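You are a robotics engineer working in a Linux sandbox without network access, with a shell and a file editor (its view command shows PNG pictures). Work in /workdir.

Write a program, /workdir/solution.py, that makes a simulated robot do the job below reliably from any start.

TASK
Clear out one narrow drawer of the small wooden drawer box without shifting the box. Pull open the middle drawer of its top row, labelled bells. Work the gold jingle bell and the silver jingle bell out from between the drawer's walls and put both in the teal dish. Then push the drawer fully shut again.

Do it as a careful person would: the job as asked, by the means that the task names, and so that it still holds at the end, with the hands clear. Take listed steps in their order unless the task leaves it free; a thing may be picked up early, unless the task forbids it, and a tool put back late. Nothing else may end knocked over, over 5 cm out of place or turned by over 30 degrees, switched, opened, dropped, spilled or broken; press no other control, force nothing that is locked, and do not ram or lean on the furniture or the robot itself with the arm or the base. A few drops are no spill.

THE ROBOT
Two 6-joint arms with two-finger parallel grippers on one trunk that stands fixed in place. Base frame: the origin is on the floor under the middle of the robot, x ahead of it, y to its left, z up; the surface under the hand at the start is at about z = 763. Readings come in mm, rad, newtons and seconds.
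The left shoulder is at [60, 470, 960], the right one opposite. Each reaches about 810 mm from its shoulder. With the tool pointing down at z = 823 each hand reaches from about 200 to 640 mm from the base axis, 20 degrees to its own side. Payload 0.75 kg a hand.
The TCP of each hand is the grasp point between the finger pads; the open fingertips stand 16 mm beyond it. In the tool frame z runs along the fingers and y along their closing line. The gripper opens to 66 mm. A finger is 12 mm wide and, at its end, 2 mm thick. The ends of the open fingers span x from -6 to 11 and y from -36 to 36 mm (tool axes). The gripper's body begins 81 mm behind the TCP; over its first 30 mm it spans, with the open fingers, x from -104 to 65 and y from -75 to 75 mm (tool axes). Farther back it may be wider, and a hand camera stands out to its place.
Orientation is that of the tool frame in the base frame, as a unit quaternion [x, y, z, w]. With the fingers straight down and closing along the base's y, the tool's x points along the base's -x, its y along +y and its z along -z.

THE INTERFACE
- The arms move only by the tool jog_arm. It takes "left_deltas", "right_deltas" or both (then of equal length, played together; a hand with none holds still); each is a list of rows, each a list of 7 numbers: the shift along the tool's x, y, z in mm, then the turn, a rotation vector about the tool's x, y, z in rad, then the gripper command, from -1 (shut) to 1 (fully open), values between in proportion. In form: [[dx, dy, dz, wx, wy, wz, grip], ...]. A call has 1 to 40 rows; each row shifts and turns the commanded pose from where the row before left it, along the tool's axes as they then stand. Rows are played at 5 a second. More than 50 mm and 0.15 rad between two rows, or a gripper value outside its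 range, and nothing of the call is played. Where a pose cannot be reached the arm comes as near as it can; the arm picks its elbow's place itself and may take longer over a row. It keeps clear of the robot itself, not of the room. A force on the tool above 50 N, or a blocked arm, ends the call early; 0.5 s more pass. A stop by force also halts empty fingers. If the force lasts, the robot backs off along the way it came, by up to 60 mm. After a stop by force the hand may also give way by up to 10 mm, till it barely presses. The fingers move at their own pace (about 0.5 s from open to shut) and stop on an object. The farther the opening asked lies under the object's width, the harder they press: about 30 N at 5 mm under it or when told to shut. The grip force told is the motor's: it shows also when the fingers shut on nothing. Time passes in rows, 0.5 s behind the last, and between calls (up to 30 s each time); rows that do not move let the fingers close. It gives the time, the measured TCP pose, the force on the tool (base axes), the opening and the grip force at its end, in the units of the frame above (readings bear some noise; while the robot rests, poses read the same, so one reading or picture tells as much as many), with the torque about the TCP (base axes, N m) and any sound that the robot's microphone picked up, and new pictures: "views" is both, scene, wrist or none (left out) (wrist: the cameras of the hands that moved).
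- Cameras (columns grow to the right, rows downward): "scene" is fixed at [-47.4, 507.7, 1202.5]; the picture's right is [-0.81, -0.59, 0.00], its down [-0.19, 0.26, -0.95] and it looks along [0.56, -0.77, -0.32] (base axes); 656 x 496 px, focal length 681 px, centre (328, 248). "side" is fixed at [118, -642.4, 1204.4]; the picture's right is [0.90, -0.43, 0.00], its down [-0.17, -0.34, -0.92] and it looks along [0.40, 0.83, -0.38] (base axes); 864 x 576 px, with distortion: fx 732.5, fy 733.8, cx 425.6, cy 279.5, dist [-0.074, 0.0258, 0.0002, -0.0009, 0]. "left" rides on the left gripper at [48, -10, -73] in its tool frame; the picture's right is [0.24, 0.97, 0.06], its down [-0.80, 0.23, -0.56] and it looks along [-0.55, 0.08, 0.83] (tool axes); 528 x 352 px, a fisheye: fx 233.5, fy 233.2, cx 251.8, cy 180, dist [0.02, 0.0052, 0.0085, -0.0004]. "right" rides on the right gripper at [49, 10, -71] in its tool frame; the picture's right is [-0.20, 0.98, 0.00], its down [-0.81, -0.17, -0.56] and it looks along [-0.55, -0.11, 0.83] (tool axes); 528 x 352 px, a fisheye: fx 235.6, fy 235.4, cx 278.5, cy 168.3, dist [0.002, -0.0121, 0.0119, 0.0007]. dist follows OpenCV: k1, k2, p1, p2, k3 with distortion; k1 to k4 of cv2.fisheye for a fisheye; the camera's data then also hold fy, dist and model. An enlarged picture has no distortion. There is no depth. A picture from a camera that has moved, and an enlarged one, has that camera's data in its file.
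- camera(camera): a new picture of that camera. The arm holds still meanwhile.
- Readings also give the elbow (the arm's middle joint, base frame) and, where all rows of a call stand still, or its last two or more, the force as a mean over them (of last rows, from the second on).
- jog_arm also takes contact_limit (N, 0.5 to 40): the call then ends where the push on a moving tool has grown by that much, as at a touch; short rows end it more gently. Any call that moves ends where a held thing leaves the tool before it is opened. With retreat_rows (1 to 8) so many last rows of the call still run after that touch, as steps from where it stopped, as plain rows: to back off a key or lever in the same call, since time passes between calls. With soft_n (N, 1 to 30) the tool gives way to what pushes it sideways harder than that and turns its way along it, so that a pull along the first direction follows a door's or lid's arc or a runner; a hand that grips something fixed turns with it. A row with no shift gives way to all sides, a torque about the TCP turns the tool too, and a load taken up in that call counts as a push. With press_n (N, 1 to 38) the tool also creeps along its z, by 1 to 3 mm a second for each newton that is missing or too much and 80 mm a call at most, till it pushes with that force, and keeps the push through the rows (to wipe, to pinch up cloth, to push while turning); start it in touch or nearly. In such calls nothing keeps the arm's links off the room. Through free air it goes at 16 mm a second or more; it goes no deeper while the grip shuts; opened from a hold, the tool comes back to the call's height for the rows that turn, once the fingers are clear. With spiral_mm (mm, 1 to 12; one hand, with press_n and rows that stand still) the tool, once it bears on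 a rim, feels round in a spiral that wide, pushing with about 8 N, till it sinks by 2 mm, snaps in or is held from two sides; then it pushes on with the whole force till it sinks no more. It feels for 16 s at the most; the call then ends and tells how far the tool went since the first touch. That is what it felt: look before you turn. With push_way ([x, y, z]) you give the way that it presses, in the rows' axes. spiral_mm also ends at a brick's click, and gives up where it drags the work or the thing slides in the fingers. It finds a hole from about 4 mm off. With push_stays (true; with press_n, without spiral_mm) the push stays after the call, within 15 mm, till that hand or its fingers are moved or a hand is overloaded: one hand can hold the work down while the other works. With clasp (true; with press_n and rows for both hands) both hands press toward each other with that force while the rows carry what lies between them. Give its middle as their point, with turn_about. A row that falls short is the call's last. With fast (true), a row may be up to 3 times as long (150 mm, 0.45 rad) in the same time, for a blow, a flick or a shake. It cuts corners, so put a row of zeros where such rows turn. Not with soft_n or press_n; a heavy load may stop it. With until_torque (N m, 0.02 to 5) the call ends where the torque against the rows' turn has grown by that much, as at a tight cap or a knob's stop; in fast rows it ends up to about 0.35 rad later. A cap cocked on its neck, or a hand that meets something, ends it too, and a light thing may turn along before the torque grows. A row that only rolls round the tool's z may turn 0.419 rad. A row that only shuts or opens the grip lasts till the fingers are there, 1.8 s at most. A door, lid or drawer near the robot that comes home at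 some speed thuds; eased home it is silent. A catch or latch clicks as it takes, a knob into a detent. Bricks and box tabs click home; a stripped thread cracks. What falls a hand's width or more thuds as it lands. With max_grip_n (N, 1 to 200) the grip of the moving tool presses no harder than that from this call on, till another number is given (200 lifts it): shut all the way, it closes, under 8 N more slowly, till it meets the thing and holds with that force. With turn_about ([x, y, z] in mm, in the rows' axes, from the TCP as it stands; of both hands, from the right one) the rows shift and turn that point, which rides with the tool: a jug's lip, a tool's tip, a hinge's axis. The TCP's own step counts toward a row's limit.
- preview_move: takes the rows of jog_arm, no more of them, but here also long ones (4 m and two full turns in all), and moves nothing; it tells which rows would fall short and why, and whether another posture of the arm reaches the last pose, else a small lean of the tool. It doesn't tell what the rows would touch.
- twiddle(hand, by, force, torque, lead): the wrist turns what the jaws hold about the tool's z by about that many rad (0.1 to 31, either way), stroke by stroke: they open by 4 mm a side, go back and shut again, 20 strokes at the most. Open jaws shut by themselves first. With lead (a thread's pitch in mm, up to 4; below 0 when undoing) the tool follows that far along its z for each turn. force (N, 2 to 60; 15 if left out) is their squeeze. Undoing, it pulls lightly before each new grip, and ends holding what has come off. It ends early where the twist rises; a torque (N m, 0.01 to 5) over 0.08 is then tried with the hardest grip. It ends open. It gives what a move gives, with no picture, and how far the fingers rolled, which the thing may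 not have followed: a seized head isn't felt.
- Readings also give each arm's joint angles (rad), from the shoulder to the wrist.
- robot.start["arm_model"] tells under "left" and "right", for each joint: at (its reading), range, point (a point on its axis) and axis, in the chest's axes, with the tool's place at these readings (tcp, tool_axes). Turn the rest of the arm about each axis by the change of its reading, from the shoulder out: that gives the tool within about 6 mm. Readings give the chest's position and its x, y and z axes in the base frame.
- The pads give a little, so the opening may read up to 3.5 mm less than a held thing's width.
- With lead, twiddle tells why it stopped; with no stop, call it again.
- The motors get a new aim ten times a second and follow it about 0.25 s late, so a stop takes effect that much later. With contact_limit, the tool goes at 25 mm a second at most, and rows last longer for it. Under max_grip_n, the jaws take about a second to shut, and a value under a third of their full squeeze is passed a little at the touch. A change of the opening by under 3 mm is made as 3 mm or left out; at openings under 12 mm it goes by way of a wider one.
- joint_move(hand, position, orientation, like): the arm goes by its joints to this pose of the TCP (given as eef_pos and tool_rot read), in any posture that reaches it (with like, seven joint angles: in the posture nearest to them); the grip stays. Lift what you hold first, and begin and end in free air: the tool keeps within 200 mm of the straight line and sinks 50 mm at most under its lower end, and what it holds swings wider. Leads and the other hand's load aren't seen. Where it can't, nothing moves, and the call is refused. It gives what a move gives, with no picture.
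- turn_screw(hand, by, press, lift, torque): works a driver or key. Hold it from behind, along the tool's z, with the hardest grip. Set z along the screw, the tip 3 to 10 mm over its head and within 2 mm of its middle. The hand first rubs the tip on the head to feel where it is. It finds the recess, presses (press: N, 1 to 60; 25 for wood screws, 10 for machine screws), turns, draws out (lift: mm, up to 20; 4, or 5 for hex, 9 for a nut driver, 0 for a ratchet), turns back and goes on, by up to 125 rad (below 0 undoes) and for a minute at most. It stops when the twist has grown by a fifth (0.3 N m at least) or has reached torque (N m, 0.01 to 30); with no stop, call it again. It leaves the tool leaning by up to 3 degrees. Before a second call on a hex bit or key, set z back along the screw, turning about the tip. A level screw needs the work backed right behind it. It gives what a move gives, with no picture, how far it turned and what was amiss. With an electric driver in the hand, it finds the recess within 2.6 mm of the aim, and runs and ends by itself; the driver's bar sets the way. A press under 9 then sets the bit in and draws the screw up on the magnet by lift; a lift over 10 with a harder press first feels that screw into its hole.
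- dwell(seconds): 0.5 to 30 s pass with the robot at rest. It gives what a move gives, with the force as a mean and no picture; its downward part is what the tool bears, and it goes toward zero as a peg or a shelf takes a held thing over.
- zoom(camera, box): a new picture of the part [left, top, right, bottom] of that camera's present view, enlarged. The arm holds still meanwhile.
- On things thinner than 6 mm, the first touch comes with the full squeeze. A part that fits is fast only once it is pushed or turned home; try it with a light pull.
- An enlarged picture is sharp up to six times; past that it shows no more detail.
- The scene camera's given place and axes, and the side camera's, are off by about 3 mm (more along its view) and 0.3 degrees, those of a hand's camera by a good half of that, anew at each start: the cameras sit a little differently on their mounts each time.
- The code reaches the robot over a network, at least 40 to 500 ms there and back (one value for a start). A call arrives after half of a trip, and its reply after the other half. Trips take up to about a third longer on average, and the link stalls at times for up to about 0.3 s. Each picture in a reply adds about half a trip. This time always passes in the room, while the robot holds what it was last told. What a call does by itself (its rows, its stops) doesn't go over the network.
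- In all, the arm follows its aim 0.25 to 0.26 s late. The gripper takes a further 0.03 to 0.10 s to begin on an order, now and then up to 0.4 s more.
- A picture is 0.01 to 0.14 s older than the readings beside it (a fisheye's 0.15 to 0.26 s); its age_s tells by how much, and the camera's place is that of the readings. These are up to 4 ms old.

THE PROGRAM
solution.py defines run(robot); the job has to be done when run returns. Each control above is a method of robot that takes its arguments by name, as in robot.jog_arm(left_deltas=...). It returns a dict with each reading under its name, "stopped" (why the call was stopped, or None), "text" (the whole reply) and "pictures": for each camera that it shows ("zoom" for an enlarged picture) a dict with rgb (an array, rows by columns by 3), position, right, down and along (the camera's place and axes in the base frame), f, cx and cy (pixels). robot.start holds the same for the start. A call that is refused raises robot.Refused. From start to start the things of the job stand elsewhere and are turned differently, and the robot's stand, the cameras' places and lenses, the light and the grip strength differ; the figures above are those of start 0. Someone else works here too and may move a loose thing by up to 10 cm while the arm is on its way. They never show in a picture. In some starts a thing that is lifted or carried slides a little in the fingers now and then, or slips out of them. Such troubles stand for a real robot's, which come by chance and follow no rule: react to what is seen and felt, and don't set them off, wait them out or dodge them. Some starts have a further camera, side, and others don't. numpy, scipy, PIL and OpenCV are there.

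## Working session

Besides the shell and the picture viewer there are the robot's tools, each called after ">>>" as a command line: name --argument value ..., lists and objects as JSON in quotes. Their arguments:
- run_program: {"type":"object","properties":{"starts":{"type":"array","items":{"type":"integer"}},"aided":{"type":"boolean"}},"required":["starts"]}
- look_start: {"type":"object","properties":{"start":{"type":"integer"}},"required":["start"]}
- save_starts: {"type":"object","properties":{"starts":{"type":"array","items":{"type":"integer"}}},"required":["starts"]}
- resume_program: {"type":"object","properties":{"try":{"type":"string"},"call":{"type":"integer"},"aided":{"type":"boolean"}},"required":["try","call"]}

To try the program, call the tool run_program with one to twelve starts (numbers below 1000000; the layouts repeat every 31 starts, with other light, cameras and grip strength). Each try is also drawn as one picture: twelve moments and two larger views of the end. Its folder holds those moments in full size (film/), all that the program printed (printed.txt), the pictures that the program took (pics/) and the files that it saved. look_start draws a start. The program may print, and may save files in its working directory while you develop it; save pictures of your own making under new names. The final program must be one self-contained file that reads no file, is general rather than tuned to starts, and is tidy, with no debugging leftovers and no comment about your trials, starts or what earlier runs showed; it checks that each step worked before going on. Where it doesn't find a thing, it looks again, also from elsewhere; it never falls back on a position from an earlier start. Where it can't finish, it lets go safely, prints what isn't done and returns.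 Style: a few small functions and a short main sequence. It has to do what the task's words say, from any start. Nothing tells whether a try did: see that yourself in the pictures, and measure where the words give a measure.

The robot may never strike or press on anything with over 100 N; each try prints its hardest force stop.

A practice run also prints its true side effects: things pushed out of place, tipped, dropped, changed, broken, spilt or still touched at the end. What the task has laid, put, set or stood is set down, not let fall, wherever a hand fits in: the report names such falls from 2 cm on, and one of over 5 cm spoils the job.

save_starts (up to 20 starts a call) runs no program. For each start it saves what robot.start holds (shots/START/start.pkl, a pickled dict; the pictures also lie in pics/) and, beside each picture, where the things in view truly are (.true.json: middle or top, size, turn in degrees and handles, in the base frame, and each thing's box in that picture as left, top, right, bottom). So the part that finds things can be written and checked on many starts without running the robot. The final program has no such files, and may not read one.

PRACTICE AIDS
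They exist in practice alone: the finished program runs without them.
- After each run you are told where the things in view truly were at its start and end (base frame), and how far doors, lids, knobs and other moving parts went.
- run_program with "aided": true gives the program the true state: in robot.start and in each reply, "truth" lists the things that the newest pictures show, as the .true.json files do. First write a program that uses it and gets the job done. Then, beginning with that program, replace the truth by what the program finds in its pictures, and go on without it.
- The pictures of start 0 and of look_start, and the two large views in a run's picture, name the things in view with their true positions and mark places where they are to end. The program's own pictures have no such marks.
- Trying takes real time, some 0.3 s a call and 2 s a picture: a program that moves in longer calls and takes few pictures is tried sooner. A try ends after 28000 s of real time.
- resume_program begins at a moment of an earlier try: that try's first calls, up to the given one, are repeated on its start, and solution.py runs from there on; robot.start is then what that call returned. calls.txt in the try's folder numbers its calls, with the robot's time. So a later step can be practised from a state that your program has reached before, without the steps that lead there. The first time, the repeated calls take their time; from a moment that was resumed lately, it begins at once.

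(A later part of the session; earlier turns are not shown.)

```bash
cd /workdir; wc -l solution.py; sed -n 1,420p solution.py
```

```text
1097 solution.py
"""Open the drawer labelled bells, put both jingle bells into the teal dish, shut the drawer.

Each hand first looks at the six drawer labels from several sides and so learns where the box
stands and by how much its own joint readings and camera place are off. One hand then steadies the
box while the other works the knob. Each bell is taken by the hand that has most room for it.

Places are in mm in the box frame unless said otherwise: the origin is where the knob meets the
front of the shut drawer, x points into the box, y to the left and z up.
"""
import itertools
from collections import namedtuple
from contextlib import contextmanager

import cv2
import numpy as np
from numpy.linalg import inv, norm
from scipy.ndimage import map_coordinates, maximum_filter
from scipy.optimize import differential_evolution, least_squares
from scipy.signal import fftconvolve
from scipy.spatial.transform import Rotation

LABEL = np.array([50.3, 14.5])
PITCH = np.array([93.33, 61.0])
LABELS = np.array([[0, column * PITCH[0], 22 - row * PITCH[1]] for row in (0, 1) for column in (1, 0, -1)])
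BELLS_LABEL = 1
TABLE_Z, BOX_TOP, TRAVEL_Z = -85.0, 43.0, 64.0
KNOB_HEIGHT = 763 - TABLE_Z
KNOB = np.array([-15.0, 0, 0])
FULL_SLIDE, AJAR_SLIDE = 95.0, 20.0
DRAWER_HALF_WIDTH, DRAWER_DEPTH, FRONT_THICKNESS = 40.4, 128.0, 4.0
FLOOR_Z, WALL_TOP, FRONT_TOP = -14.0, 30.0, 35.0
BELL_WAIST = 7.0
DISH_FLOOR, DISH_HEIGHT = 4.5, 26.0

STEADYING_PUSH, HARDEST_PUSH, STIFF_DRAG, TIPPING_MOMENT = 9.0, 13.5, 3.0, 380.0
LEAST_MERIT, PASSING_MERIT = -18.0, -5.0
FULL_GAP = 66.0
FINGERTIP = np.array([3.2, 0, 16])
ARM_LENGTH, HAND_LENGTH = 605.8, 200.0
HAND_GIVE = 3.0  # mm for each newton
JOINT_STIFFNESS = np.array([70e3, 155e3, 160e3, 20e3, 40e3, 20e3])
# How far (rad) each joint's command has to lead against friction and weight when it goes down or up,
# with the wrist 500 mm out from the shoulder, and what each further mm adds.
JOINT_LEAD = np.array([[-2.5, -43, -15, -2, -4, -3.5], [2, -2, -0.5, 2, 4, 1]]) / 1e3
LEAD_PER_MM = np.array([[0, -92, 18, 0, 0, 0], [0, -27, -4, 0, 0, 0]]) / 1e6


class Unfinished(Exception):
    """A step of the job could not be done."""


# ---------------------------------------------------------------- geometry

def unit(v):
    return v / norm(v, axis=-1, keepdims=True)


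def apart(one, other):
    """The distance between two places as seen from above."""
    return np.hypot(one[0] - other[0], one[1] - other[1])


def grid(*axes):
    return np.stack(np.meshgrid(*axes, indexing="ij"), axis=-1).reshape(-1, len(axes))


def pose(rotation, position):
    matrix = np.eye(4)
    matrix[:3, :3], matrix[:3, 3] = rotation, position
    return matrix


def apply(frame, points):
    return np.asarray(points, float) @ frame[:3, :3].T + frame[:3, 3]


def shifted(frame, by):
    return pose(frame[:3, :3], frame[:3, 3] + by)


def backed(tool, mm):
    return shifted(tool, -mm * tool[:3, 2])


def holding(axes, point, place):
    """The tool pose with these axes that has a point of the tool at a place."""
    return pose(axes, place - axes @ point)


def nudge(step):
    """The pose that a shift and a rotation vector stand for."""
    return pose(Rotation.from_rotvec(step[3:6]).as_matrix(), step[:3])


def between(first, second):
    """The shift and rotation vector that lead from one pose to another, in the first one's axes."""
    change = inv(first) @ second
    return np.r_[change[:3, 3], Rotation.from_matrix(change[:3, :3]).as_rotvec()]


def stages(first, second, count):
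    change = between(first, second)
    return [first @ nudge(change * (i + 1) / count) for i in range(count)]


def turn(axes, *degrees):
    return Rotation.from_euler(axes, np.transpose(degrees), degrees=True).as_matrix()


def attitude(pitch=0, lean=0, roll=0, heading=0):
    """Tool axes: fingers down, then swung toward the heading by pitch, to its left by lean, and rolled."""
    return turn("XYZ", 0, 0, heading) @ turn("XYZ", lean, 180 - pitch, roll)


class View:
    """A picture with its lens model. Points are in the camera's frame."""

    def __init__(self, picture):
        self.rgb = picture["rgb"].astype(np.float32)
        self.focal = np.array([picture["f"], picture.get("fy", picture["f"])])
        self.centre = np.array([picture["cx"], picture["cy"]]) - 0.5
        axes = np.array([picture["right"], picture["down"], picture["along"]]).T
        self.told = pose(Rotation.from_matrix(axes).as_matrix(), picture["position"])
        k = picture.get("dist")
        if picture.get("model") == "fisheye":
            self.angles = a = np.linspace(0, 1.6, 1500)
            radii = a * (1 + k[0] * a**2 + k[1] * a**4 + k[2] * a**6 + k[3] * a**8)
        else:
            self.angles = np.linspace(0, 1.5, 1500)
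            r = np.tan(self.angles)
            radii = r if k is None else r * (1 + k[0] * r**2 + k[1] * r**4 + k[4] * r**6)
        self.radii = np.maximum.accumulate(radii)

    def pixels(self, points):
        off_axis = np.hypot(points[..., 0], points[..., 1]) + 1e-9
        radius = np.interp(np.arctan2(off_axis, points[..., 2]), self.angles, self.radii)
        return points[..., :2] * (radius / off_axis)[..., None] * self.focal + self.centre

    def rays(self, pixels):
        flat = (np.asarray(pixels, float) - self.centre) / self.focal
        radius = norm(flat, axis=-1, keepdims=True) + 1e-9
        angle = np.interp(radius, self.radii, self.angles)
        return np.concatenate([flat * np.sin(angle) / radius, np.cos(angle)], axis=-1)

    def sample(self, points):
        """The colours at a two-dimensional array of points; black outside the picture."""
        return cv2.remap(self.rgb, self.pixels(points).astype(np.float32), None, cv2.INTER_LINEAR)


# ---------------------------------------------------------------- seeing the box

def pale_patches(view):
    """Outlines, as rays, of convex patches that are less yellow than the wood round them."""
    rgb = cv2.GaussianBlur(view.rgb, (0, 0), 0.8)
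    paleness = np.log((rgb[..., 2] + 8) / (rgb[..., 0] + 8))
    lit = cv2.morphologyEx(rgb[..., 2], cv2.MORPH_CLOSE, np.ones((3, 3))) > 40
    patches = []
    for level in np.arange(-0.7, 0.15, 0.05):
        mask = ((paleness > level) & lit).astype(np.uint8)
        for contour in cv2.findContours(mask, cv2.RETR_LIST, cv2.CHAIN_APPROX_SIMPLE)[0]:
            area = -cv2.contourArea(contour, oriented=True)
            if 25 < area < 30000 and area > 0.75 * cv2.contourArea(hull := cv2.convexHull(contour)[:, 0]):
                patches.append(view.rays(hull + 0.5 * unit(hull - hull.mean(0))))
    return patches


def label_sightings(patches, facing):
    """Middles of the patches that have a label's shape if the box has these axes; ranged by width."""
    middles = []
    for rays in (patch @ facing for patch in patches):
        if rays[:, 0].min() > 0.15:
            m = cv2.moments((1000 * rays[:, 1:] / rays[:, :1]).astype(np.float32))
            width, height = np.sqrt(12 * np.array([m["mu20"], m["mu02"]]) / m["m00"])
            if 2.2 < width / height < 5 and m["mu11"] ** 2 < 0.36 * m["mu20"] * m["mu02"]:
                middles.append(np.array([1000, m["m10"] / m["m00"], m["m01"] / m["m00"]]) * LABEL[0] / width)
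    return np.reshape(middles, (-1, 3))


def find_labels(view, facings):
    """The box's rough pose in the camera's frame, and which labels show; facings are axes to try."""
    patches, best = pale_patches(view), (1.5, None, np.zeros(6, bool), None)
    for facing in facings:
        seen = label_sightings(patches, facing)
        for middle, label in itertools.product(seen, LABELS):
            scale = middle[0] / seen[:, :1]
            misfit = norm((LABELS - label + middle)[:, None] - seen * scale, axis=2) + 60 * abs(np.log(scale.T))
            support = np.clip(1 - (misfit.min(1) / 30) ** 2, 0, 1)
            if support.sum() > best[0]:
                best = (support.sum(), pose(facing, facing @ (middle - label)), support > 0,
                        unit(seen[misfit.argmin(1)]) @ facing.T)
    _, box, shown, rays = best
    if box is None:
        return None, shown

    def errors(step):
        off = unit(apply(box @ nudge(step), LABELS[shown])) - rays[shown]
        return np.r_[off.ravel() / 0.004, step / [100, 100, 100, 0.06, 0.06, 0.2]]

    return box @ nudge(least_squares(errors, np.zeros(6), loss="soft_l1").x), shown


def label_edges(middles):
    """Points on the outlines of labels, with the outline's direction and the outward one."""
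    marks = [([0, y, side], [0, 1, 0], [0, 0, side]) for y in np.linspace(-0.88, 0.88, 10) for side in (1, -1)]
    marks += [([0, side, z], [0, 0, 1], [0, side, 0]) for z in np.linspace(-0.6, 0.6, 4) for side in (1, -1)]
    spots, along, outward = np.tile(np.array(marks, float), (len(middles), 1, 1)).transpose(1, 0, 2)
    return np.repeat(middles, len(marks), axis=0) + spots * np.r_[0, LABEL / 2], along, outward


def trace_edges(view, frame, edges, reach, channel=2):
    """Where the picture darkens outward within reach pixels of each edge: pixel, normal, found."""
    points, along, outward = edges
    at = view.pixels(apply(frame, points))
    tangent = unit(view.pixels(apply(frame, points + along)) - at + 1e-9)
    normal = np.c_[-tangent[:, 1], tangent[:, 0]]
    normal *= np.sign(np.sum(normal * (view.pixels(apply(frame, points + outward)) - at), axis=1))[:, None]
    steps = np.arange(-reach - 1, reach + 1.01, 0.25)
    lines = at[:, None] + steps[:, None] * normal[:, None]
    profile = np.mean([map_coordinates(view.rgb[..., channel], (lines + side * tangent[:, None]).T[::-1],
                                       order=1, cval=np.nan).T for side in (-1, 0, 1)], axis=0)
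    drop = np.nan_to_num(profile[:, :-8] - profile[:, 8:])
    index, top = drop.argmax(1), drop.max(1)
    found = (top > 8) & (top > 0.15 * profile[np.arange(len(at)), index]) & (index % (drop.shape[1] - 1) > 0)
    near = abs(np.arange(drop.shape[1]) - index[:, None]) <= 6
    weight = np.clip(drop - 0.7 * top[:, None], 0, None) * near + 1e-9
    return at + (weight @ steps[4:-4] / weight.sum(1))[:, None] * normal, normal, found


def fit_labels(view, box):
    """Fit the box's pose to the labels of the other drawers: edge points that agree, pose, covariance."""
    edges = label_edges(np.delete(LABELS, BELLS_LABEL, axis=0))
    for reach in (4, 2.5, 2):
        pixels, normal, found = trace_edges(view, box, edges, reach)

        def errors(step):
            off = np.sum((view.pixels(apply(nudge(step) @ box, edges[0])) - pixels) * normal, axis=1)
            return np.r_[off[found] / 0.3, step / [30, 30, 30, 0.1, 0.1, 0.1]]

        fit = least_squares(errors, np.zeros(6), loss="soft_l1", x_scale=[1, 1, 1, 0.005, 0.005, 0.005])
        box = nudge(fit.x) @ box
    return np.sum(abs(fit.fun[:-6]) < 1.7), box, 4 * inv(fit.jac.T @ fit.jac)


def label_slide(view, box):
    """How far the drawer is out, going by its label; None if the label does not show."""
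    slides = np.arange(-4, 100, 0.1)
    points, _, outward = label_edges(LABELS[[BELLS_LABEL]])
    inner, outer = (view.sample(apply(box, points + side * outward - slides[:, None, None] * [1, 0, 0]))[..., 2]
                    for side in (-1.2, 1.2))
    contrast = np.mean((inner - outer) / (np.median(inner, axis=1).max() + 1), axis=1)
    weight = np.clip(contrast - 0.8 * contrast.max(), 0, None) * (abs(slides - slides[contrast.argmax()]) < 3)
    return weight @ slides / weight.sum() if contrast.max() > 0.12 else None


def fingertip_shift(view, mount):
    """How many pixels the shut fingertips show from where this camera mount puts them, or None."""
    along = np.repeat([[0.2, 0.443, -1], [0.2, -0.443, -1]], 10, axis=0)
    points = np.repeat([[8.4, 0.5, 16], [8.4, -0.5, 16]], 10, axis=0) + along * np.tile(np.r_[3:33:10j], 2)[:, None]
    pixels, normal, found = trace_edges(view, inv(mount), (points, along, np.array([-1, 0, 0])), 16, channel=0)
    off = np.sum((pixels - view.pixels(apply(inv(mount), points))) * normal, axis=1)
    shift = least_squares(lambda s: (normal @ s - off) * found, np.zeros(2), loss="soft_l1", f_scale=0.3).x
    agree = found & (abs(normal @ shift - off) < 1.5)
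    return shift if agree.reshape(2, -1).sum(1).min() >= 7 else None


# ---------------------------------------------------------------- seeing the bells and the dish

def top_view(view, camera, middle, span, grain):
    """The picture laid on the level plane through middle: the plane's points and their colours."""
    steps = np.arange(-span, span, grain)
    points = middle + grid(steps, steps, [0]).reshape(len(steps), len(steps), 3)
    return points, view.sample(apply(inv(camera), points))


def edge_field(colours):
    """Edges as complex numbers, at twice the gradient's angle and of size near 1 where they are clear."""
    logs = np.log(cv2.GaussianBlur(colours, (0, 0), 1.2) + 20)
    layers = logs.mean(2), logs[..., 0] - logs[..., 2]
    edges = sum((np.gradient(layer, axis=0) + 1j * np.gradient(layer, axis=1)) ** 2 for layer in layers)
    return edges / (abs(edges) + 6 * np.median(abs(edges[colours.any(2)])) + 1e-9)


def ring_fit(edges, radius, grain, blur):
    """For each point, the share of the circle round it that edges run along."""
    steps = grain * np.arange(-int(1.3 * radius / grain) - 4, int(1.3 * radius / grain) + 5)
    offsets = steps[:, None] + 1j * steps
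    ring = np.exp(-((abs(offsets) - radius) / blur) ** 2 - 2j * np.angle(offsets))
    return fftconvolve(edges, ring / abs(ring).sum(), "same").real


def bell_sightings(view, camera, middle, span, grain=0.25):
    """What has a bell's waist, shoulder and stub near middle, as rows x, y, z, radius, likeness."""
    radii, fits = np.arange(7, 10.6, 0.25), 0
    for height, share, weight in ((10.4, 0.19, 0.2), (5.3, 0.7, 0.5), (0, 1, 1)):
        points, colours = top_view(view, camera, middle + [0, 0, height], span, grain)
        edges = edge_field(colours)
        fits += weight * np.array([ring_fit(edges, share * radius, grain, 0.45) for radius in radii])
    likeness = fits.max(0)
    peaks = (likeness == maximum_filter(likeness, int(18 / grain))) & (likeness > 0.25)
    return np.c_[points[peaks], radii[fits.argmax(0)[peaks]], likeness[peaks]]


def dish_sighting(view, camera, middle, radii=range(42, 54)):
    """The teal disc with one of these radii near middle, as x, y, z, radius; None if none shows."""
    points, colours = top_view(view, camera, np.r_[middle[:2], TABLE_Z + DISH_HEIGHT], 250, 1.0)
    red, green, blue = np.log(cv2.GaussianBlur(colours, (0, 0), 1.0) + 8).transpose(2, 0, 1)
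    teal = np.clip((np.minimum(green - red, blue - red + 0.2) - 0.08) / 0.15, 0, 1)
    soft = cv2.GaussianBlur(teal, (0, 0), 1.5)
    edges = (np.gradient(soft, axis=0) + 1j * np.gradient(soft, axis=1)) ** 2
    fits = np.array([ring_fit(edges / (abs(edges) + 0.003), radius, 1.0, 2.0) for radius in radii])
    fits *= cv2.blur(teal, (60, 60)) > 0.3
    size, row, column = np.unravel_index(fits.argmax(), fits.shape)
    return np.r_[points[row, column], radii[size]] if fits.max() > 0.3 else None


# ---------------------------------------------------------------- the arm

class Chain:
    """The arm's kinematics in the base frame."""

    def __init__(self, start, side):
        model, chest = start["arm_model"][side], pose(np.array(start["chest axes"]).T, start["chest position"])
        self.moving = np.ptp(model["range"], axis=1) > 0
        self.limits = (np.array(model["range"])[self.moving] + [0.08, -0.08]).T
        self.home = np.array(model["at"])[self.moving]
        self.points = apply(chest, model["point"])[self.moving]
        self.axes = unit(np.array(model["axis"])[self.moving] @ chest[:3, :3].T)
        self.tool = chest @ pose(Rotation.from_matrix(np.array(model["tool_axes"]).T).as_matrix(), model["tcp"])
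        self.shoulder = self.points[1]

    def links(self, joints):
        turns = Rotation.from_rotvec(self.axes * (joints - self.home)[:, None]).as_matrix()
        return list(itertools.accumulate((pose(r, p - r @ p) for r, p in zip(turns, self.points)), np.matmul))

    def forward(self, joints):
        return self.links(joints)[-1] @ self.tool

    def effect(self, joints):
        """The tool's pose, and how each joint shifts and turns it (turns scaled by the hand's length)."""
        links = self.links(joints)
        tool = links[-1] @ self.tool
        axes = np.array([link[:3, :3] @ axis for link, axis in zip(links, self.axes)])
        levers = tool[:3, 3] - [apply(link, point) for link, point in zip(links, self.points)]
        return tool, np.hstack([np.cross(axes, levers), HAND_LENGTH * axes])

    def solve(self, goal, joints):
        """Joint angles for a tool pose, found from the given ones, and the remaining miss."""
        for _ in range(60):
            tool, effect = self.effect(joints)
            twist = Rotation.from_matrix(goal[:3, :3] @ tool[:3, :3].T).as_rotvec()
            miss = np.r_[goal[:3, 3] - tool[:3, 3], HAND_LENGTH * twist]
            if norm(miss) < 0.02:
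                break
            step = np.linalg.solve(effect @ effect.T + 25 * np.eye(6), effect @ miss)
            joints = np.clip(joints + step * min(1, 0.3 / abs(step).max()), *self.limits)
        return joints, norm(miss)

    def stretch(self, tool):
        """The way from the shoulder to the wrist."""
        return apply(tool, [0, 0, -HAND_LENGTH]) - self.shoulder

    def posture(self, goal):
        """Joint angles for a tool pose with the wrist bent downward, or None if it is out of reach."""
        if norm(self.stretch(goal)) < ARM_LENGTH - 2:
            for roll in (0, 2, -2):
                joints, miss = self.solve(goal, np.r_[self.home[:5], roll])
                if miss < 0.1 and joints[4] > 0.25 and abs(joints[3]) < 2:
                    return joints
        return None


class Calibration:
    """A Kalman estimate of the box's place (4 numbers), the joints' zeros (6) and the camera's mount (6)."""

    def __init__(self, chain, told_mount, box):
        self.chain, self.told_mount = chain, told_mount
        self.state = np.r_[box[:3, 3], np.arctan2(box[1, 0], box[0, 0]), np.zeros(12)]
        self.cov = np.diag(np.r_[40, 40, 40, 0.2, 0.025, 0.01, 0.015, [0.05] * 3, 2.5, 2.5, 5, [0.003] * 3] ** 2)

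    def parts(self, state=None):
        state = self.state if state is None else state
        return nudge(np.r_[state[:3], 0, 0, state[3]]), state[4:10], self.told_mount @ nudge(state[10:])

    def camera(self, joints, state=None):
        box, zeros, mount = self.parts(state)
        return inv(box) @ self.chain.forward(joints + zeros) @ mount

    def loosen_box(self, mm):
        self.cov[:4, :4] += np.diag([mm, mm, 0, mm / 150]) ** 2

    def weigh(self, errors):
        """The state and covariance after a measurement, and how surprising it was."""
        spread = np.linalg.cholesky(self.cov)
        fit = least_squares(lambda z: np.r_[z, errors(self.state + spread @ z)], np.zeros(16), method="lm")
        return self.state + spread @ fit.x, spread @ inv(fit.jac.T @ fit.jac) @ spread.T, 2 * fit.cost

    def add_box(self, joints, seen, cov):
        """Take in the box's pose as the camera saw it, unless that contradicts what is known."""
        whiten = inv(np.linalg.cholesky(cov + np.diag([0.4] * 3 + [0.002] * 3) ** 2))
        state, cov, surprise = self.weigh(lambda s: whiten @ between(inv(seen), self.camera(joints, s)))
        if surprise < 40:
            self.state, self.cov = state, cov
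        return surprise < 40

    def add_fingertips(self, view):
        def tip(state):
            return view.pixels(apply(inv(self.parts(state)[2]), [12, 0, -2]))

        shift = fingertip_shift(view, self.parts()[2])
        if shift is not None:
            seen = tip(self.state) + shift
            self.state, self.cov, _ = self.weigh(lambda s: (tip(s) - seen) / [0.7, 2.0])


class Hand:
    """One arm with its gripper and camera."""

    def __init__(self, robot, side):
        self.robot, self.side, self.reply = robot, side, robot.start
        self.chain, self.outward = Chain(robot.start, side), 1 if side == "left" else -1
```

```bash
cd /workdir; sed -n 420,800p solution.py
```

```text
        self.chain, self.outward = Chain(robot.start, side), 1 if side == "left" else -1
        self.view = View(robot.start["pictures"][side])
        self.fit = Calibration(self.chain, inv(self.told()) @ self.view.told, np.eye(4))
        self.lead, self.strain = JOINT_LEAD.copy(), np.zeros(6)
        self.aim, self.doubt, self.gap = self.resting_aim(), 0.0, FULL_GAP
        self.parked, self.other = False, None

    def reading(self, name):
        return np.array(self.reply[f"{self.side}_{name}"], float)

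    def told(self):
        return pose(Rotation.from_quat(self.reading("tool_rot")).as_matrix(), self.reading("eef_pos"))

    def joints(self):
        return self.chain.solve(self.told(), self.reading("joint angles")[self.chain.moving])[0]

    def resting_aim(self):
        """A guess at the commanded pose, from the arm's weight and the load that its shoulder shows."""
        joints, lead = self.joints(), 0.75 * self.leads(self.told())
        axis = self.chain.effect(joints)[1][1, 3:] / HAND_LENGTH
        lead[1] += np.cross(self.reading("ft_force"), self.chain.stretch(self.told())) @ axis / JOINT_STIFFNESS[1]
        return self.chain.forward(joints + lead)

    def leads(self, tool, way=np.zeros(6)):
        """How far each joint's command has to lead at a pose, when the joints come there by these ways."""
        both = self.lead + LEAD_PER_MM * (norm(self.chain.stretch(tool)[:2]) - 500)
        return np.select([way < 0, way > 0], both, both.mean(0))

    def camera(self):
        return self.fit.camera(self.joints())

    def mount(self):
        return self.fit.parts()[2]

    def tool(self):
        return self.camera() @ inv(self.mount())

    def shoulder(self):
        return apply(inv(self.fit.parts()[0]), self.chain.shoulder)

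    def reaches(self, goal):
        return self.chain.posture(self.fit.parts()[0] @ goal) is not None

    def play(self, aims):
        """Command these poses (base frame, as the motors read them) in turn. False if that was cut short."""
        path = [self.aim]
        for aim in aims:
            change = between(path[-1], aim)
            path += stages(path[-1], aim, int(max(norm(change[:3]) / 48, norm(change[3:]) / 0.145)) + 1)
        for first in range(0, len(path) - 1, 40):
            legs = list(zip(path[first:], path[first + 1:first + 41]))
            rows = [[*between(*leg).tolist(), 2 * self.gap / FULL_GAP - 1] for leg in legs]
            self.reply = self.other.reply = self.robot.jog_arm(**{f"{self.side}_deltas": rows})
            self.aim = legs[-1][1]
            if self.reply["stopped"]:
                for hand in (self, self.other):
                    hand.aim, hand.doubt, hand.strain = hand.resting_aim(), 1.0, np.zeros(6)
                return False
            if "out of reach" in self.reply["text"]:
                self.doubt = 1.0
                return False
        return True

    def move(self, goal, step=25.0, push=None):
        """Take the TCP straight to a pose, by step mm a row, leading each joint by its friction.

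        In touch with something, push is the force (N) that the tool is to end with.
        """
        box, zeros, _ = self.fit.parts()
        goal, first = box @ goal, self.joints() + zeros
        last, origin = self.chain.posture(goal), self.chain.forward(first)[:3, 3]
        if last is None:
            raise Unfinished(f"the {self.side} hand does not reach far enough")
        force = np.zeros(3) if push is None else box[:3, :3] @ push
        before, self.strain = self.strain, self.chain.effect(last)[1][:, :3] @ force / JOINT_STIFFNESS
        count = 1 + int(max(norm(goal[:3, 3] - origin) / step, abs(last - first).max() / 0.12,
                            abs(self.strain - before).max() / 0.012))
        joints, way, aims = first, np.zeros(6), []
        for share in np.arange(1, count + 1) / count:
            blend = first + share * (last - first)
            target = pose(self.chain.forward(blend)[:3, :3], origin + share * (goal[:3, 3] - origin))
            following = self.chain.solve(target, blend)[0]
            urge = (following - joints) * count + np.clip(self.strain - before, -0.01, 0.01)
            way = np.where(abs(urge) > 0.0015, np.sign(urge), way)
            joints, lead = following, self.leads(target, way)
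            aims.append(self.chain.forward(joints - zeros + lead + before + share * (self.strain - before)))
        arrived, self.parked = self.play(aims + aims[-1:]), False
        reached = self.joints() + zeros
        if arrived and push is None:
            self.learn(first, last, reached, way)
        return arrived

    def press(self, touch, force):
        """Stay in touch at a pose and change the force (N) with which the tool bears down."""
        box, zeros, _ = self.fit.parts()
        joints = self.chain.solve(box @ touch, self.joints() + zeros)[0]
        tool, effect = self.chain.effect(joints)
        self.strain = effect[:, :3] @ box[:3, :3] @ force / JOINT_STIFFNESS
        way = force[2] * np.array([0, -1, 1, 0, 0, 0])  # shoulder down, elbow outward
        aim = self.chain.forward(joints - zeros + self.leads(tool, way) + self.strain)
        return self.play(stages(self.aim, aim, 4) + [aim])

    def learn(self, first, last, reached, way):
        """Mend the joints' leads by a move's miss and, in free air after a stop, the guess at the commanded pose."""
        moved = way * (reached - first) > 0.005
        self.lead += 0.15 * (1 - self.doubt) * np.clip(last - reached, -0.006, 0.006) * moved * [way < 0, way > 0]
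        if moved[1] and self.tool()[2, 3] > BOX_TOP + 10:
            self.aim = self.aim @ nudge(self.doubt * between(self.chain.forward(last), self.chain.forward(reached)))
            self.doubt /= 1 + self.doubt

    def settle(self, goal, step=25.0, within=(1.0, 1.0, 1.5)):
        """Move, then correct until the TCP is as near as asked along each axis. False if it is held up."""
        aim, far_off = goal, 0
        for gain in (0.3, 0.7, 0.7, 0.7, 0):
            if far_off == 2 or not self.move(aim, step):
                return False
            miss = (self.tool() - goal)[:3, 3]
            excess = norm(np.maximum(abs(miss) - within, 0))
            aim, far_off = shifted(aim, -gain * np.clip(miss, -2, 2)), far_off + 1 if excess > 3 else 0
            if excess == 0 or not self.reaches(aim):
                break
        return not far_off

    def grip(self, gap):
        self.gap = float(gap)
        self.play([self.aim] * 2)
        return self.reading("finger_gap")

    def picture(self):
        self.view = View(self.robot.camera(camera=self.side)["pictures"][self.side])
        return self.view

    def close_up(self, points):
        """An enlarged picture that takes in these points."""
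        pixels = self.view.pixels(apply(inv(self.camera()), points))
        size = np.array(self.view.rgb.shape[1::-1])
        low = np.clip(pixels.min(0), 0, size - 40)
        high = np.clip(pixels.max(0), low + 40, size)
        reply = self.robot.zoom(camera=self.side, box=[int(v) for v in (*low, *high)])
        return View(reply["pictures"]["zoom"])

    def sight_box(self):
        """Take a picture and refine the calibration by it. Gives the box's pose in the camera's frame, or None."""
        view, expected = self.picture(), inv(self.camera())
        guesses = [expected]
        found, shown = find_labels(view, [expected[:3, :3]])
        if shown.sum() >= 5:
            guesses.append(found)
        elif found is not None:
            slip = np.round(between(found, expected)[1:3] / PITCH) * PITCH
            guesses.append(found @ pose(np.eye(3), [0, *slip]))
        agreeing, box, cov = max((fit_labels(view, guess) for guess in guesses), key=lambda fit: fit[0])
        taken = agreeing >= 40 and self.fit.add_box(self.joints(), box, cov)
        if agreeing >= 70 and not taken:
            self.fit.loosen_box(50)
            taken = self.fit.add_box(self.joints(), box, cov)
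        if self.reading("finger_gap") < 0.5:
            self.fit.add_fingertips(view)
        return box if taken else None

    def face(self, eye, target, roll=0):
        """Take the camera to eye, with the target showing beside the fingertips. False if out of reach."""
        way = unit(np.subtract(target, eye))
        lean, pitch = np.degrees([np.arcsin(way[1]), np.arctan2(way[0], -way[2])])
        axes = turn("YX", -pitch, lean) @ turn("YZY", 180, roll, 10)
        goal = pose(axes, eye - axes @ self.mount()[:3, 3])
        return self.reaches(goal) and self.take_turn().move(goal, 35)

    def own_side(self, x, y, z):
        """A place whose y counts toward this hand's side."""
        return np.array([x, y * self.outward, z], float)

    def heading(self, place):
        """The direction from the shoulder to a place, in degrees."""
        x, y, _ = place - self.shoulder()
        return np.degrees(np.arctan2(y, x))

    def rise(self):
        """Back out along the fingers to the height at which the hand travels."""
        tool = self.tool()
        if tool[2, 3] < BOX_TOP:
            self.move(backed(tool, 25), 8)
            self.move(shifted(backed(tool, 25), [0, 0, TRAVEL_Z - tool[2, 3]]), 12)

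    def park(self):
        rest = inv(self.fit.parts()[0]) @ pose(attitude(), self.own_side(280, 420, 1050))
        self.parked = self.parked or self.move(rest, 40)

    def take_turn(self):
        self.other.park()
        return self


# ---------------------------------------------------------------- finding room for the hand

Scene = namedtuple("Scene", "slide dish bells")
Plan = namedtuple("Plan", "merit hand tool hover point bell gap scene")


def hand_outline():
    """Points on the shut fingers' edges and round the path of the gripper's body, camera and bracket.

    Also gives how each point shifts for each mm that the fingers open.
    """
    finger = np.array([[x, y, FINGERTIP[2] - back] for back in range(0, 72, 3)
                       for x in (-1.5 - 0.38 * back, 8.2 + 0.2 * back) for y in (0, min(0.6 + 0.44 * back, 27))])
    body = np.vstack([grid(np.r_[-35:35:5j], np.r_[-85:85:11j], [-65]),
                      grid(np.r_[-35:35:5j], [-85, 85], np.r_[-80:-140:5j]),
                      grid([45, 68], np.r_[-30:30:5j], np.r_[-60:-135:6j]),
                      grid([-110, -90, -70, -50, 35], np.r_[-40:40:5j], [-95, -175]),
                      grid([-110], np.r_[-40:40:5j], np.r_[-115:-155:3j])])
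    opening = np.repeat([[0, 0.5, 0], [0, -0.5, 0], [0, 0, 0]], [len(finger), len(finger), len(body)], axis=0)
    return np.vstack([finger, finger * [1, -1, 1], body]), opening


def clearance(points, scene):
    """How far points lie outside the box, the knobs, the open drawer, the dish's wall and the bells."""
    x, y, z = np.moveaxis(points, -1, 0)
    side, front, dish = DRAWER_HALF_WIDTH, -scene.slide, scene.dish
    blocks = [(-0.5, 136, -143, 143, FRONT_TOP + 1, BOX_TOP),
              (-0.5, 136, side, 143, -200, BOX_TOP),
              (front + DRAWER_DEPTH, 136, -143, 143, -200, BOX_TOP),
              (-21, 0, 84, 103, -10, 10),
              (-21, 0, 84, 103, -69, -52),
              (front - 21, front, -14, 14, -200, 10),
              (front - 10, front + FRONT_THICKNESS, -side, side + 4, -200, FRONT_TOP),
              (front, 0, side, side + 14, -20, WALL_TOP),
              (front, 136, -side, side, -200, FLOOR_Z - 12)]
    spaces = []
    for near, far, inner, outer, low, top in blocks:
        over = np.maximum(low - z, z - top - 1)
        spaces.append(np.max([near - x, x - far, inner - abs(y), abs(y) - outer, np.minimum(over, 5 * over)], axis=0))
    beyond, above = np.hypot(x - dish[0], y - dish[1]) - dish[3], z - dish[2]
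    spaces.append(np.max([above - 3, beyond - 3, 0.8 * (0.7 * above - beyond - 2)], axis=0))
    return np.min(spaces + [norm(points - bell[:3], axis=-1) - bell[3] for bell in scene.bells], axis=0)


def arm_discomfort(wrists, axes):
    """A penalty for wrist places (from the shoulder) and tool axes that are near or past the arm's limits."""
    stretch, elbow_axis = norm(wrists, axis=1), unit(np.cross([0, 0, 1], wrists))
    droop = np.arccos(np.minimum(stretch / ARM_LENGTH, 1))[:, None]
    forearm = np.cos(droop) * unit(wrists) + np.sin(droop) * np.cross(elbow_axis, unit(wrists))
    wrist_axis = np.cross(forearm, axes[..., 2])
    excess = [0.05 * (stretch - ARM_LENGTH + 20), stretch - ARM_LENGTH + 7,
              100 * (0.35 - np.sum(wrist_axis * elbow_axis, axis=1)),
              100 * (-0.4 - np.sum(forearm * axes[..., 2], axis=1)),
              300 * (-0.94 - np.sum(unit(wrist_axis) * axes[..., 1], axis=1))]
    return np.maximum(excess, 0).sum(0)


def plan_reach(hand, bell, scene, held=None, spread=0):
    """The best way to have the fingers round a bell (x, y, z, radius).

    That is to take it there or, if it is held by an earlier plan, to set it down about spread mm from there.
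    """
    heading, shoulder = hand.heading(bell[:3]), hand.shoulder()
    lowest = bell[2] - BELL_WAIST + (3 if spread else 0.5)
    outline, opening = hand_outline()
    upright, hold = [0, 0, -1], FINGERTIP + [[-3.5, 0, -6.5], [3.5, 0, 2]]
    if held is not None:
        load = held.point + bell[3] * unit(grid([-1, 0, 1], [-1, 0, 1], [-0.5, 0.5]))
        outline, opening = np.vstack([outline, load]), np.vstack([opening, 0 * load])
        upright, hold = held.tool[2, :3], np.array([held.point] * 2)

    def poses(choices):
        """The choices are pitch, lean, roll, the point of hold (3), a shift aside (3) and the spare opening."""
        axes, point, aside = attitude(*choices[:3], heading), choices[3:6].T, choices[6:9].T
        place = bell[:3] + aside - np.einsum("nij,nj->ni", axes, point)
        way_out = np.array([0, 0, 1]) if spread else axes[..., 2] / axes[:, 2, 2:]
        return axes, point, aside, 2 * bell[3] + choices[9], place, place + way_out * (TRAVEL_Z - bell[2])

    def cost(choices):
        axes, point, aside, gap, place, hover = poses(choices)
        points = (outline + gap[:, None, None] * opening) @ axes.transpose(0, 2, 1) + place[:, None]
        across, _, short = (point - FINGERTIP).T
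        shallow = short + bell[3] * abs(axes[:, 2, 1])
        poor_hold = 0.15 * across**2 + 0.06 * (shallow + 6.5) ** 2 + 3 * np.maximum(shallow - 2, 0)
        room = clearance(points, scene).min(1)
        return (np.logaddexp(0, (4 - room) / 1.5) * 1.5 + np.minimum(room, 0) ** 2 * 0.25
                + np.maximum(lowest - points[..., 2].min(1), 0) * 2
                + norm(axes[:, 2] - upright, axis=1) * 2
                + (poor_hold + 0.02 * (11 - choices[9]) ** 2) * (held is None)
                + abs(norm(aside[:, :2], axis=1) - spread) * 0.15 + aside[:, 2] * 0.4
                + sum(arm_discomfort(at - HAND_LENGTH * axes[..., 2] - shoulder, axes) for at in (place, hover)))

    def best_plan(roll):
        asides = spread * np.array([[-1.2, 1.2], [-1.2, 1.2], [0, 0.4]])
        bounds = [(-35, 55), (-45, 45), (roll, roll + 90), *hold.T, *asides, (5.5, 11)]
        best = differential_evolution(cost, bounds, popsize=14, maxiter=70, seed=0, polish=False,
                                      vectorized=True, updating="deferred")
        axes, point, _, gap, place, hover = (part[0] for part in poses(best.x[:, None]))
        tool, hover = pose(axes, place), pose(axes, hover)
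        merit = -best.fun if hand.reaches(tool) and hand.reaches(hover) else -99
        return Plan(merit, hand, tool, hover, point, bell, gap, scene)

    return max(map(best_plan, (-180, -90, 0, 90)), key=lambda plan: plan.merit)


# ---------------------------------------------------------------- the box and its drawer

Steadying = namedtuple("Steadying", "hand touch")


def find_box(left, right):
    """Look along the table until the box shows. Gives its rough pose in the base frame."""
    for x, y, hand in itertools.product((450, 560, 360), (40, 280, 520, 760), (left, right)):
        if hand.face(hand.own_side(220, y + 30, KNOB_HEIGHT + 170), hand.own_side(x, y, KNOB_HEIGHT)):
            view, camera = hand.picture(), hand.camera()
            box, shown = find_labels(view, [camera[:3, :3].T @ turn("XYZ", 0, 0, yaw) for yaw in (0, -20, 20)])
            if shown.sum() >= 5:
                agreeing, box, _ = fit_labels(view, box)
                if agreeing >= 50:
                    return camera @ box
    raise Unfinished("the drawer box is nowhere to be seen")


def survey(hand, box):
    """Calibrate a hand on the box's labels, seen from several sides. False if too few sides showed."""
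    hand.fit, hand.gap, sightings = Calibration(hand.chain, hand.fit.told_mount, box), 0.0, 0
    for *eye, roll in ((-220, 70, 150, 0), (-160, 150, 120, 0), (-210, 60, 70, 30), (-200, 0, 70, 0),
                       (-180, -60, 130, -30), (-140, 20, 180, -50), (-170, 90, 130, -40), (-130, 50, 170, -100)):
        if hand.face(hand.own_side(*eye), [0, 0, -8], roll * hand.outward):
            sightings += hand.sight_box() is not None
    return sightings >= 3


def look_at_drawer(hand, expected):
    """Look where the box stands now. Gives how far the drawer is out, or None if that does not show."""
    for x, y, z in ((-130, 10, 150), (-170, 40, 170), (-150, 110, 140), (-230, 0, 130), (-200, 160, 130)):
        if hand.face(hand.own_side(x - expected, y, z), [-expected / 2, 0, 0]):
            box = hand.sight_box()
            if box is not None and (slide := label_slide(hand.view, box)) is not None:
                return slide
    return None


def steadying_touch(hand):
    """A pose with the fingertips on the box's top and the arm well bent, or None if the hand does not reach."""
    touches = []
    for x, y, tilt in (90, 60, 42), (70, 80, 42), (45, 100, 42), (45, 100, 50):
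        spot = hand.own_side(x, y, BOX_TOP + 3)
        touches.append(holding(attitude(tilt, heading=hand.heading(spot)), FINGERTIP, spot))
    return min((touch for touch in touches if hand.reaches(shifted(touch, [10, 0, 30]))), default=None,
               key=lambda touch: max(norm(backed(touch, HAND_LENGTH)[:3, 3] - hand.shoulder()), ARM_LENGTH - 45))


@contextmanager
def box_steadied(helpers):
    """Meanwhile a helping hand, if one reaches, presses on the box's top. Gives that hand and its pose, or None."""
    touch = steadying_touch(helpers[0]) if helpers else None
    if touch is None:
        yield None
        return
    hand = helpers[0].take_turn()
    hand.gap = 0.0
    hand.settle(backed(touch, 80), within=4)
    hand.move(shifted(touch, [0, 0, 12]), 12)
    hand.move(shifted(touch, [0, 0, 1]), 4)
    try:
        pressing = hand.press(hand.tool(), [1, 0, -STEADYING_PUSH]) and abs((hand.tool() - touch)[2, 3]) < 8
        yield Steadying(hand, hand.tool()) if pressing else None
    finally:
        hand.press(hand.tool(), [0, 0, 0])
        hand.move(shifted(hand.tool(), [0, 0, 20]), 5)
        hand.move(backed(touch, 80))
        hand.park()


class Drawer:
    """The bells drawer: how far it is out and what force it takes to run it. The first hand works the knob."""

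    def __init__(self, hands):
        self.hands, self.slide, self.drag = hands, 0.0, 0.0

    def measure(self, expected):
        slides = (look_at_drawer(hand, expected) for hand in self.hands)
        self.slide = next((slide for slide in slides if slide is not None), None)
        if self.slide is None:
            raise Unfinished("the drawer's label does not show")

    def haul(self, goal, step, force, steadying):
```

```bash
cd /workdir; sed -n 800,1100p solution.py
```

```text
    def haul(self, goal, step, force, steadying):
        """Move the knob with a force along x. With no hand on the box, bearing down on the knob holds the box."""
        down = 0 if steadying else min(3 * abs(force), TIPPING_MOMENT / -goal[0, 3], HARDEST_PUSH)
        return self.hands[0].move(goal, step, [force, 0, -down])

    def draw(self, to, steadying):
        """Feel the drag in short legs till the drawer follows the knob, ease it to a slide and let the force off.

        Against a stiff drawer the steadying hand presses harder. If the box creeps all the same, this ends early.
        """
        hand, way, leg, firm = self.hands[0], np.sign(self.slide - to), 7.0, False
        start = hand.tool()
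        for _ in range(16):
            if steadying and self.drag > STIFF_DRAG and not firm:
                firm = steadying.hand.press(steadying.touch, [1.5 - 1.5 * way, 0, -HARDEST_PUSH])
                if not firm:
                    break
            crept = (steadying.hand.tool() - steadying.touch)[0, 3] if steadying else 0
            end = shifted(start, [self.slide - to + crept, 0, 0])
            left = way * (end - hand.tool())[0, 3]
            short = max(left - leg, 10) if left > 14 else 0
            goal, step = shifted(end, [-way * short, 0, 0]), 1 + leg / 15 if short else 0.7
            if abs(crept) > 7 or not self.haul(goal, step, way * self.drag, steadying) or not short:
                break
            lag = way * (goal - hand.tool())[0, 3]
            self.drag = np.clip(self.drag + lag / HAND_GIVE, -1, HARDEST_PUSH)
            leg = 7.0 if lag > 2 else min(3 * leg, 45)
        self.haul(hand.tool(), 1, 0, steadying)

    def work_knob(self, to, steadying):
        """Take the knob, run the drawer to a slide and let go."""
        hand, grasp = self.hands[0], holding(attitude(50), FINGERTIP - [0, 0, 8], KNOB - [self.slide, 0, 0])
        hand.gap = 36.0
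        hand.move(shifted(grasp, [-45, 0, 15]))
        hand.move(shifted(grasp, [-15, 0, 3]), 8)
        hand.fit.loosen_box(1)
        hand.sight_box()
        if hand.settle(grasp, 4, (1.5, 0.5, 1.5)) and 6 < hand.grip(0) < 19:
            self.draw(to, steadying)
        hand.grip(36)
        hand.move(shifted(hand.tool(), [-25, 0, 10]), 8)
        hand.move(shifted(hand.tool(), [0, 0, 90]))

    def run(self, to, within):
        """Pull or push till the drawer is seen to be within so many mm of a slide."""
        self.measure(FULL_SLIDE)
        for beyond in (1.7, 2.0, 2.5, 3.5):
            if abs(self.slide - to) <= within:
                break
            with box_steadied(self.hands[1:]) as steadying:
                self.work_knob(to + np.sign(to - self.slide) * beyond, steadying)
            for hand in self.hands:
                hand.fit.loosen_box(1.5)
            for hand in self.hands[1:]:
                look_at_drawer(hand, to)
            self.measure(to)

    def open(self):
        self.run(FULL_SLIDE - 2.5, 5)
        if self.slide < 80:
            raise Unfinished("the drawer does not open")

    def shut(self):
        self.run(0, 0.8)
        if self.slide > 2:
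            raise Unfinished("the drawer is not fully shut")


# ---------------------------------------------------------------- the bells

def views_onto(hands, target):
    """Take a camera to one place after another above the target, and give the hand that is there."""
    for offsets in (((-43, -12), (-43, 22), (-58, 38)), ((-80, 55), (-95, 85))):
        for hand in sorted(hands, key=lambda hand: norm(hand.shoulder() - target)):
            hand.gap = 0.0 if holds_bell(hand) else FULL_GAP
            for offset in offsets:
                eye = np.r_[target[:2], 0] + hand.own_side(*offset, TRAVEL_Z + 95)
                if hand.face(eye, target, -90 * hand.outward):
                    hand.sight_box()
                    yield hand


def look_for_bells(hands, middle, span, expected=0):
    """The bells that show from two sides within span (along x and y) of middle, likeliest first.

    While they are fewer than expected, the hands look from further sides.
    """
    corners = middle + grid([-1, 1], [-1, 1], [0]) * np.r_[np.add(span, 10), 0]
    sightings, matches, bells = [], [], []
    for looks, hand in zip(range(1, 7), views_onto(hands, middle)):
        seen = bell_sightings(hand.close_up(corners), hand.camera(), middle, max(span) + 12)
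        matches += [(one + other) / 2 for one, other in itertools.product(seen, sightings) if apart(one, other) < 4]
        sightings, bells = [*sightings, *seen], []
        for *bell, likeness in sorted(matches, key=lambda match: -match[4]):
            inside = np.all(abs(bell[:2] - middle[:2]) < span)
            if likeness > 0.55 and inside and all(apart(bell, other) > 12 for other in bells):
                bells.append(np.array(bell))
        if looks >= 2 and len(bells) >= expected:
            break
    return bells


def look_for_dish(hands, place):
    views = itertools.islice(views_onto(hands, np.r_[place[:2], TABLE_Z]), 2)
    sightings = (dish_sighting(hand.view, hand.camera(), place) for hand in views)
    return next((dish for dish in sightings if dish is not None), None)


def find_dish(hands, near):
    """Look for the dish, first near a place and then farther round, till it is seen from above."""
    places = sorted(grid([-150, 20], np.r_[-300:301:150]), key=lambda place: apart(place, near))
    for place in [near[:2], *places]:
        dish = look_for_dish(hands, place)
        if dish is not None and apart(dish, place) > 40:
            dish = look_for_dish(hands, dish)
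        if dish is not None:
            return dish
    raise Unfinished("the teal dish is nowhere to be seen")


def search_table(hands, dish):
    """Look over the table in front of the box, beginning near the dish, for a bell that has slipped away."""
    places = grid([-75, -185, -295], np.r_[-440:441:110], [TABLE_Z + BELL_WAIST])
    clear_of_trunk = apply(hands[0].fit.parts()[0], places)[:, 0] > 230
    for place in sorted(places[clear_of_trunk], key=lambda place: apart(place, dish)):
        for bell in look_for_bells(hands, place, (60, 60)):
            if apart(bell, dish) > dish[3] - 8:
                return bell
    raise Unfinished("a bell is nowhere to be seen")


def in_drawer(slide, depth):
    """Where a bell's waist is that stands so far behind the drawer's front."""
    return np.array([depth - slide, 0, FLOOR_Z + BELL_WAIST])


def in_dish(dish):
    return np.r_[dish[:2], TABLE_Z + DISH_FLOOR + BELL_WAIST]


def passing_place(scene):
    """Where a bell is put down for the other hand, or for a better grasp."""
    return in_drawer(scene.slide, 50) if scene.slide > 80 else np.array([-120, 0, TABLE_Z + BELL_WAIST])


def plan_delivery(grasp, scene):
    return plan_reach(grasp.hand, np.r_[in_dish(scene.dish), grasp.bell[3]], scene, grasp, spread=14)


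def choose_grasp(hands, bells, scene):
    """The best of the hands' ways to take one of the bells; a hand that also reaches the dish is preferred."""
    def worth(grasp):
        passing_on = PASSING_MERIT if apart(grasp.bell, passing_place(scene)) > 12 else -99
        return grasp.merit + max(plan_delivery(grasp, grasp.scene).merit, passing_on) / 2

    grasps = [plan_reach(hand, bell, scene._replace(bells=[other for other in scene.bells if other is not bell]))
              for hand, bell in itertools.product(hands, bells)]
    grasps = [grasp for grasp in grasps if grasp.merit > LEAST_MERIT]
    if not grasps:
        raise Unfinished("a bell lies where the fingers do not fit")
    return max(grasps, key=worth)


def holds_bell(hand):
    return hand.gap == 0 and hand.reading("finger_gap") > 1.5


def short_of(plan, mm):
    return shifted(plan.tool, mm * unit((plan.hover - plan.tool)[:3, 3]))


def take_bell(grasp):
    """Go in along the fingers, close on the bell and lift it out. True if it is in the hand then."""
    hand = grasp.hand.take_turn()
    hand.gap = grasp.gap
    hand.move(grasp.hover)
    hand.sight_box()
    if (hand.settle(short_of(grasp, 28), 12, 3) and hand.settle(short_of(grasp, 12), 5, (1.5, 1.5, 3))
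            and hand.settle(grasp.tool, 3, 1.5) and not -6 < hand.grip(0) - 2 * grasp.bell[3] < 3):
        hand.grip(grasp.gap)
    hand.move(short_of(grasp, 20), 4)
    hand.settle(grasp.hover, 10, 8)
    return holds_bell(hand)


def carry(hand, goal, step=18):
    """Move on, unless the bell has slipped out. True if it is still in the hand."""
    if holds_bell(hand):
        hand.move(goal, step)
    return holds_bell(hand)


def set_down(plan):
    hand = plan.hand
    if carry(hand, short_of(plan, 14), 12) and carry(hand, plan.tool, 4):
        hand.grip(plan.gap)
        hand.move(short_of(plan, 20), 5)
    hand.move(plan.hover)


def deliver(grasp):
    """Set the held bell down in the dish, after a look from close above whether that still stands there.

    If this hand does not reach the dish, the bell goes to the passing place, to be taken anew.
    """
    hand, scene = grasp.hand, grasp.scene
    for _ in range(3):
        plan = plan_delivery(grasp, scene)
        if plan.merit < PASSING_MERIT:
            break
        if not (carry(hand, plan.hover) and carry(hand, short_of(plan, 45))):
            return hand.move(plan.hover)
        dish = dish_sighting(hand.picture(), hand.camera(), scene.dish, scene.dish[3:])
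        if dish is None and carry(hand, plan.hover):
            dish = find_dish([hand], scene.dish)
            carry(hand, plan.hover)
        if not holds_bell(hand) or apart(dish, scene.dish) < 9:
            return set_down(plan)
        carry(hand, plan.hover)
        shift = (dish - scene.dish) * [1, 1, 0, 0]
        scene = Scene(scene.slide, dish, [bell + shift * (bell[2] < FLOOR_Z) for bell in scene.bells])
    plan = plan_reach(hand, np.r_[passing_place(scene), grasp.bell[3]], scene, grasp)
    if plan.merit > LEAST_MERIT and carry(hand, plan.hover):
        set_down(plan)


def move_bell(grasp):
    """Take a bell to the dish; if that cannot be done, put it back."""
    if take_bell(grasp):
        try:
            deliver(grasp)
        finally:
            grasp.hand.rise()
            if carry(grasp.hand, grasp.hover):
                set_down(grasp)


def clear_drawer(drawer):
    """Open the drawer and move bells until both are seen in the dish.

    Before a search of the table the emptied drawer is pushed most of the way in, so that it hides nothing.
    """
    drawer.open()
    hands, dish, expected, emptied = drawer.hands, in_drawer(drawer.slide, 0), 0, False
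    for _ in range(8):
        dish = find_dish(hands, dish)
        delivered = look_for_bells(hands, in_dish(dish), [dish[3] - 10] * 2, expected)
        if len(delivered) >= 2:
            return
        if not emptied:
            drawer.open()
            bells = look_for_bells(hands, in_drawer(drawer.slide, 66), (58, 36), 2 - len(delivered))[:2]
            emptied = not bells
        if emptied:
            drawer.run(AJAR_SLIDE, 8)
            bells = [search_table(hands, dish)]
        move_bell(choose_grasp(hands, bells, Scene(drawer.slide, dish, bells + delivered)))
        expected = len(delivered) + 1
    raise Unfinished("not both bells are in the dish")


# ---------------------------------------------------------------- the job

def ready_hands(left, right):
    """Find the box and calibrate on it. Gives the hands that can work there, the nearer one first."""
    box = find_box(left, right)
    hands = sorted((hand for hand in (left, right) if survey(hand, box)), key=lambda hand: norm(hand.shoulder()))
    if not hands:
        raise Unfinished("the drawer box is out of reach")
    return hands


def withdraw(hand):
    """Let go of what the fingers may still hold and take the hand out of the way."""
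    if not hand.parked:
        hand.grip(max(hand.gap, 26))
        hand.rise()
        hand.park()


@contextmanager
def reported(robot):
    try:
        yield
    except (Unfinished, robot.Refused) as trouble:
        print("Not done:", trouble)


def run(robot):
    left, right = Hand(robot, "left"), Hand(robot, "right")
    left.other, right.other = right, left
    with reported(robot):
        drawer = Drawer(ready_hands(left, right))
        for step in (clear_drawer, Drawer.shut):
            with reported(robot):
                step(drawer)
            for hand in drawer.hands:
                withdraw(hand)
```

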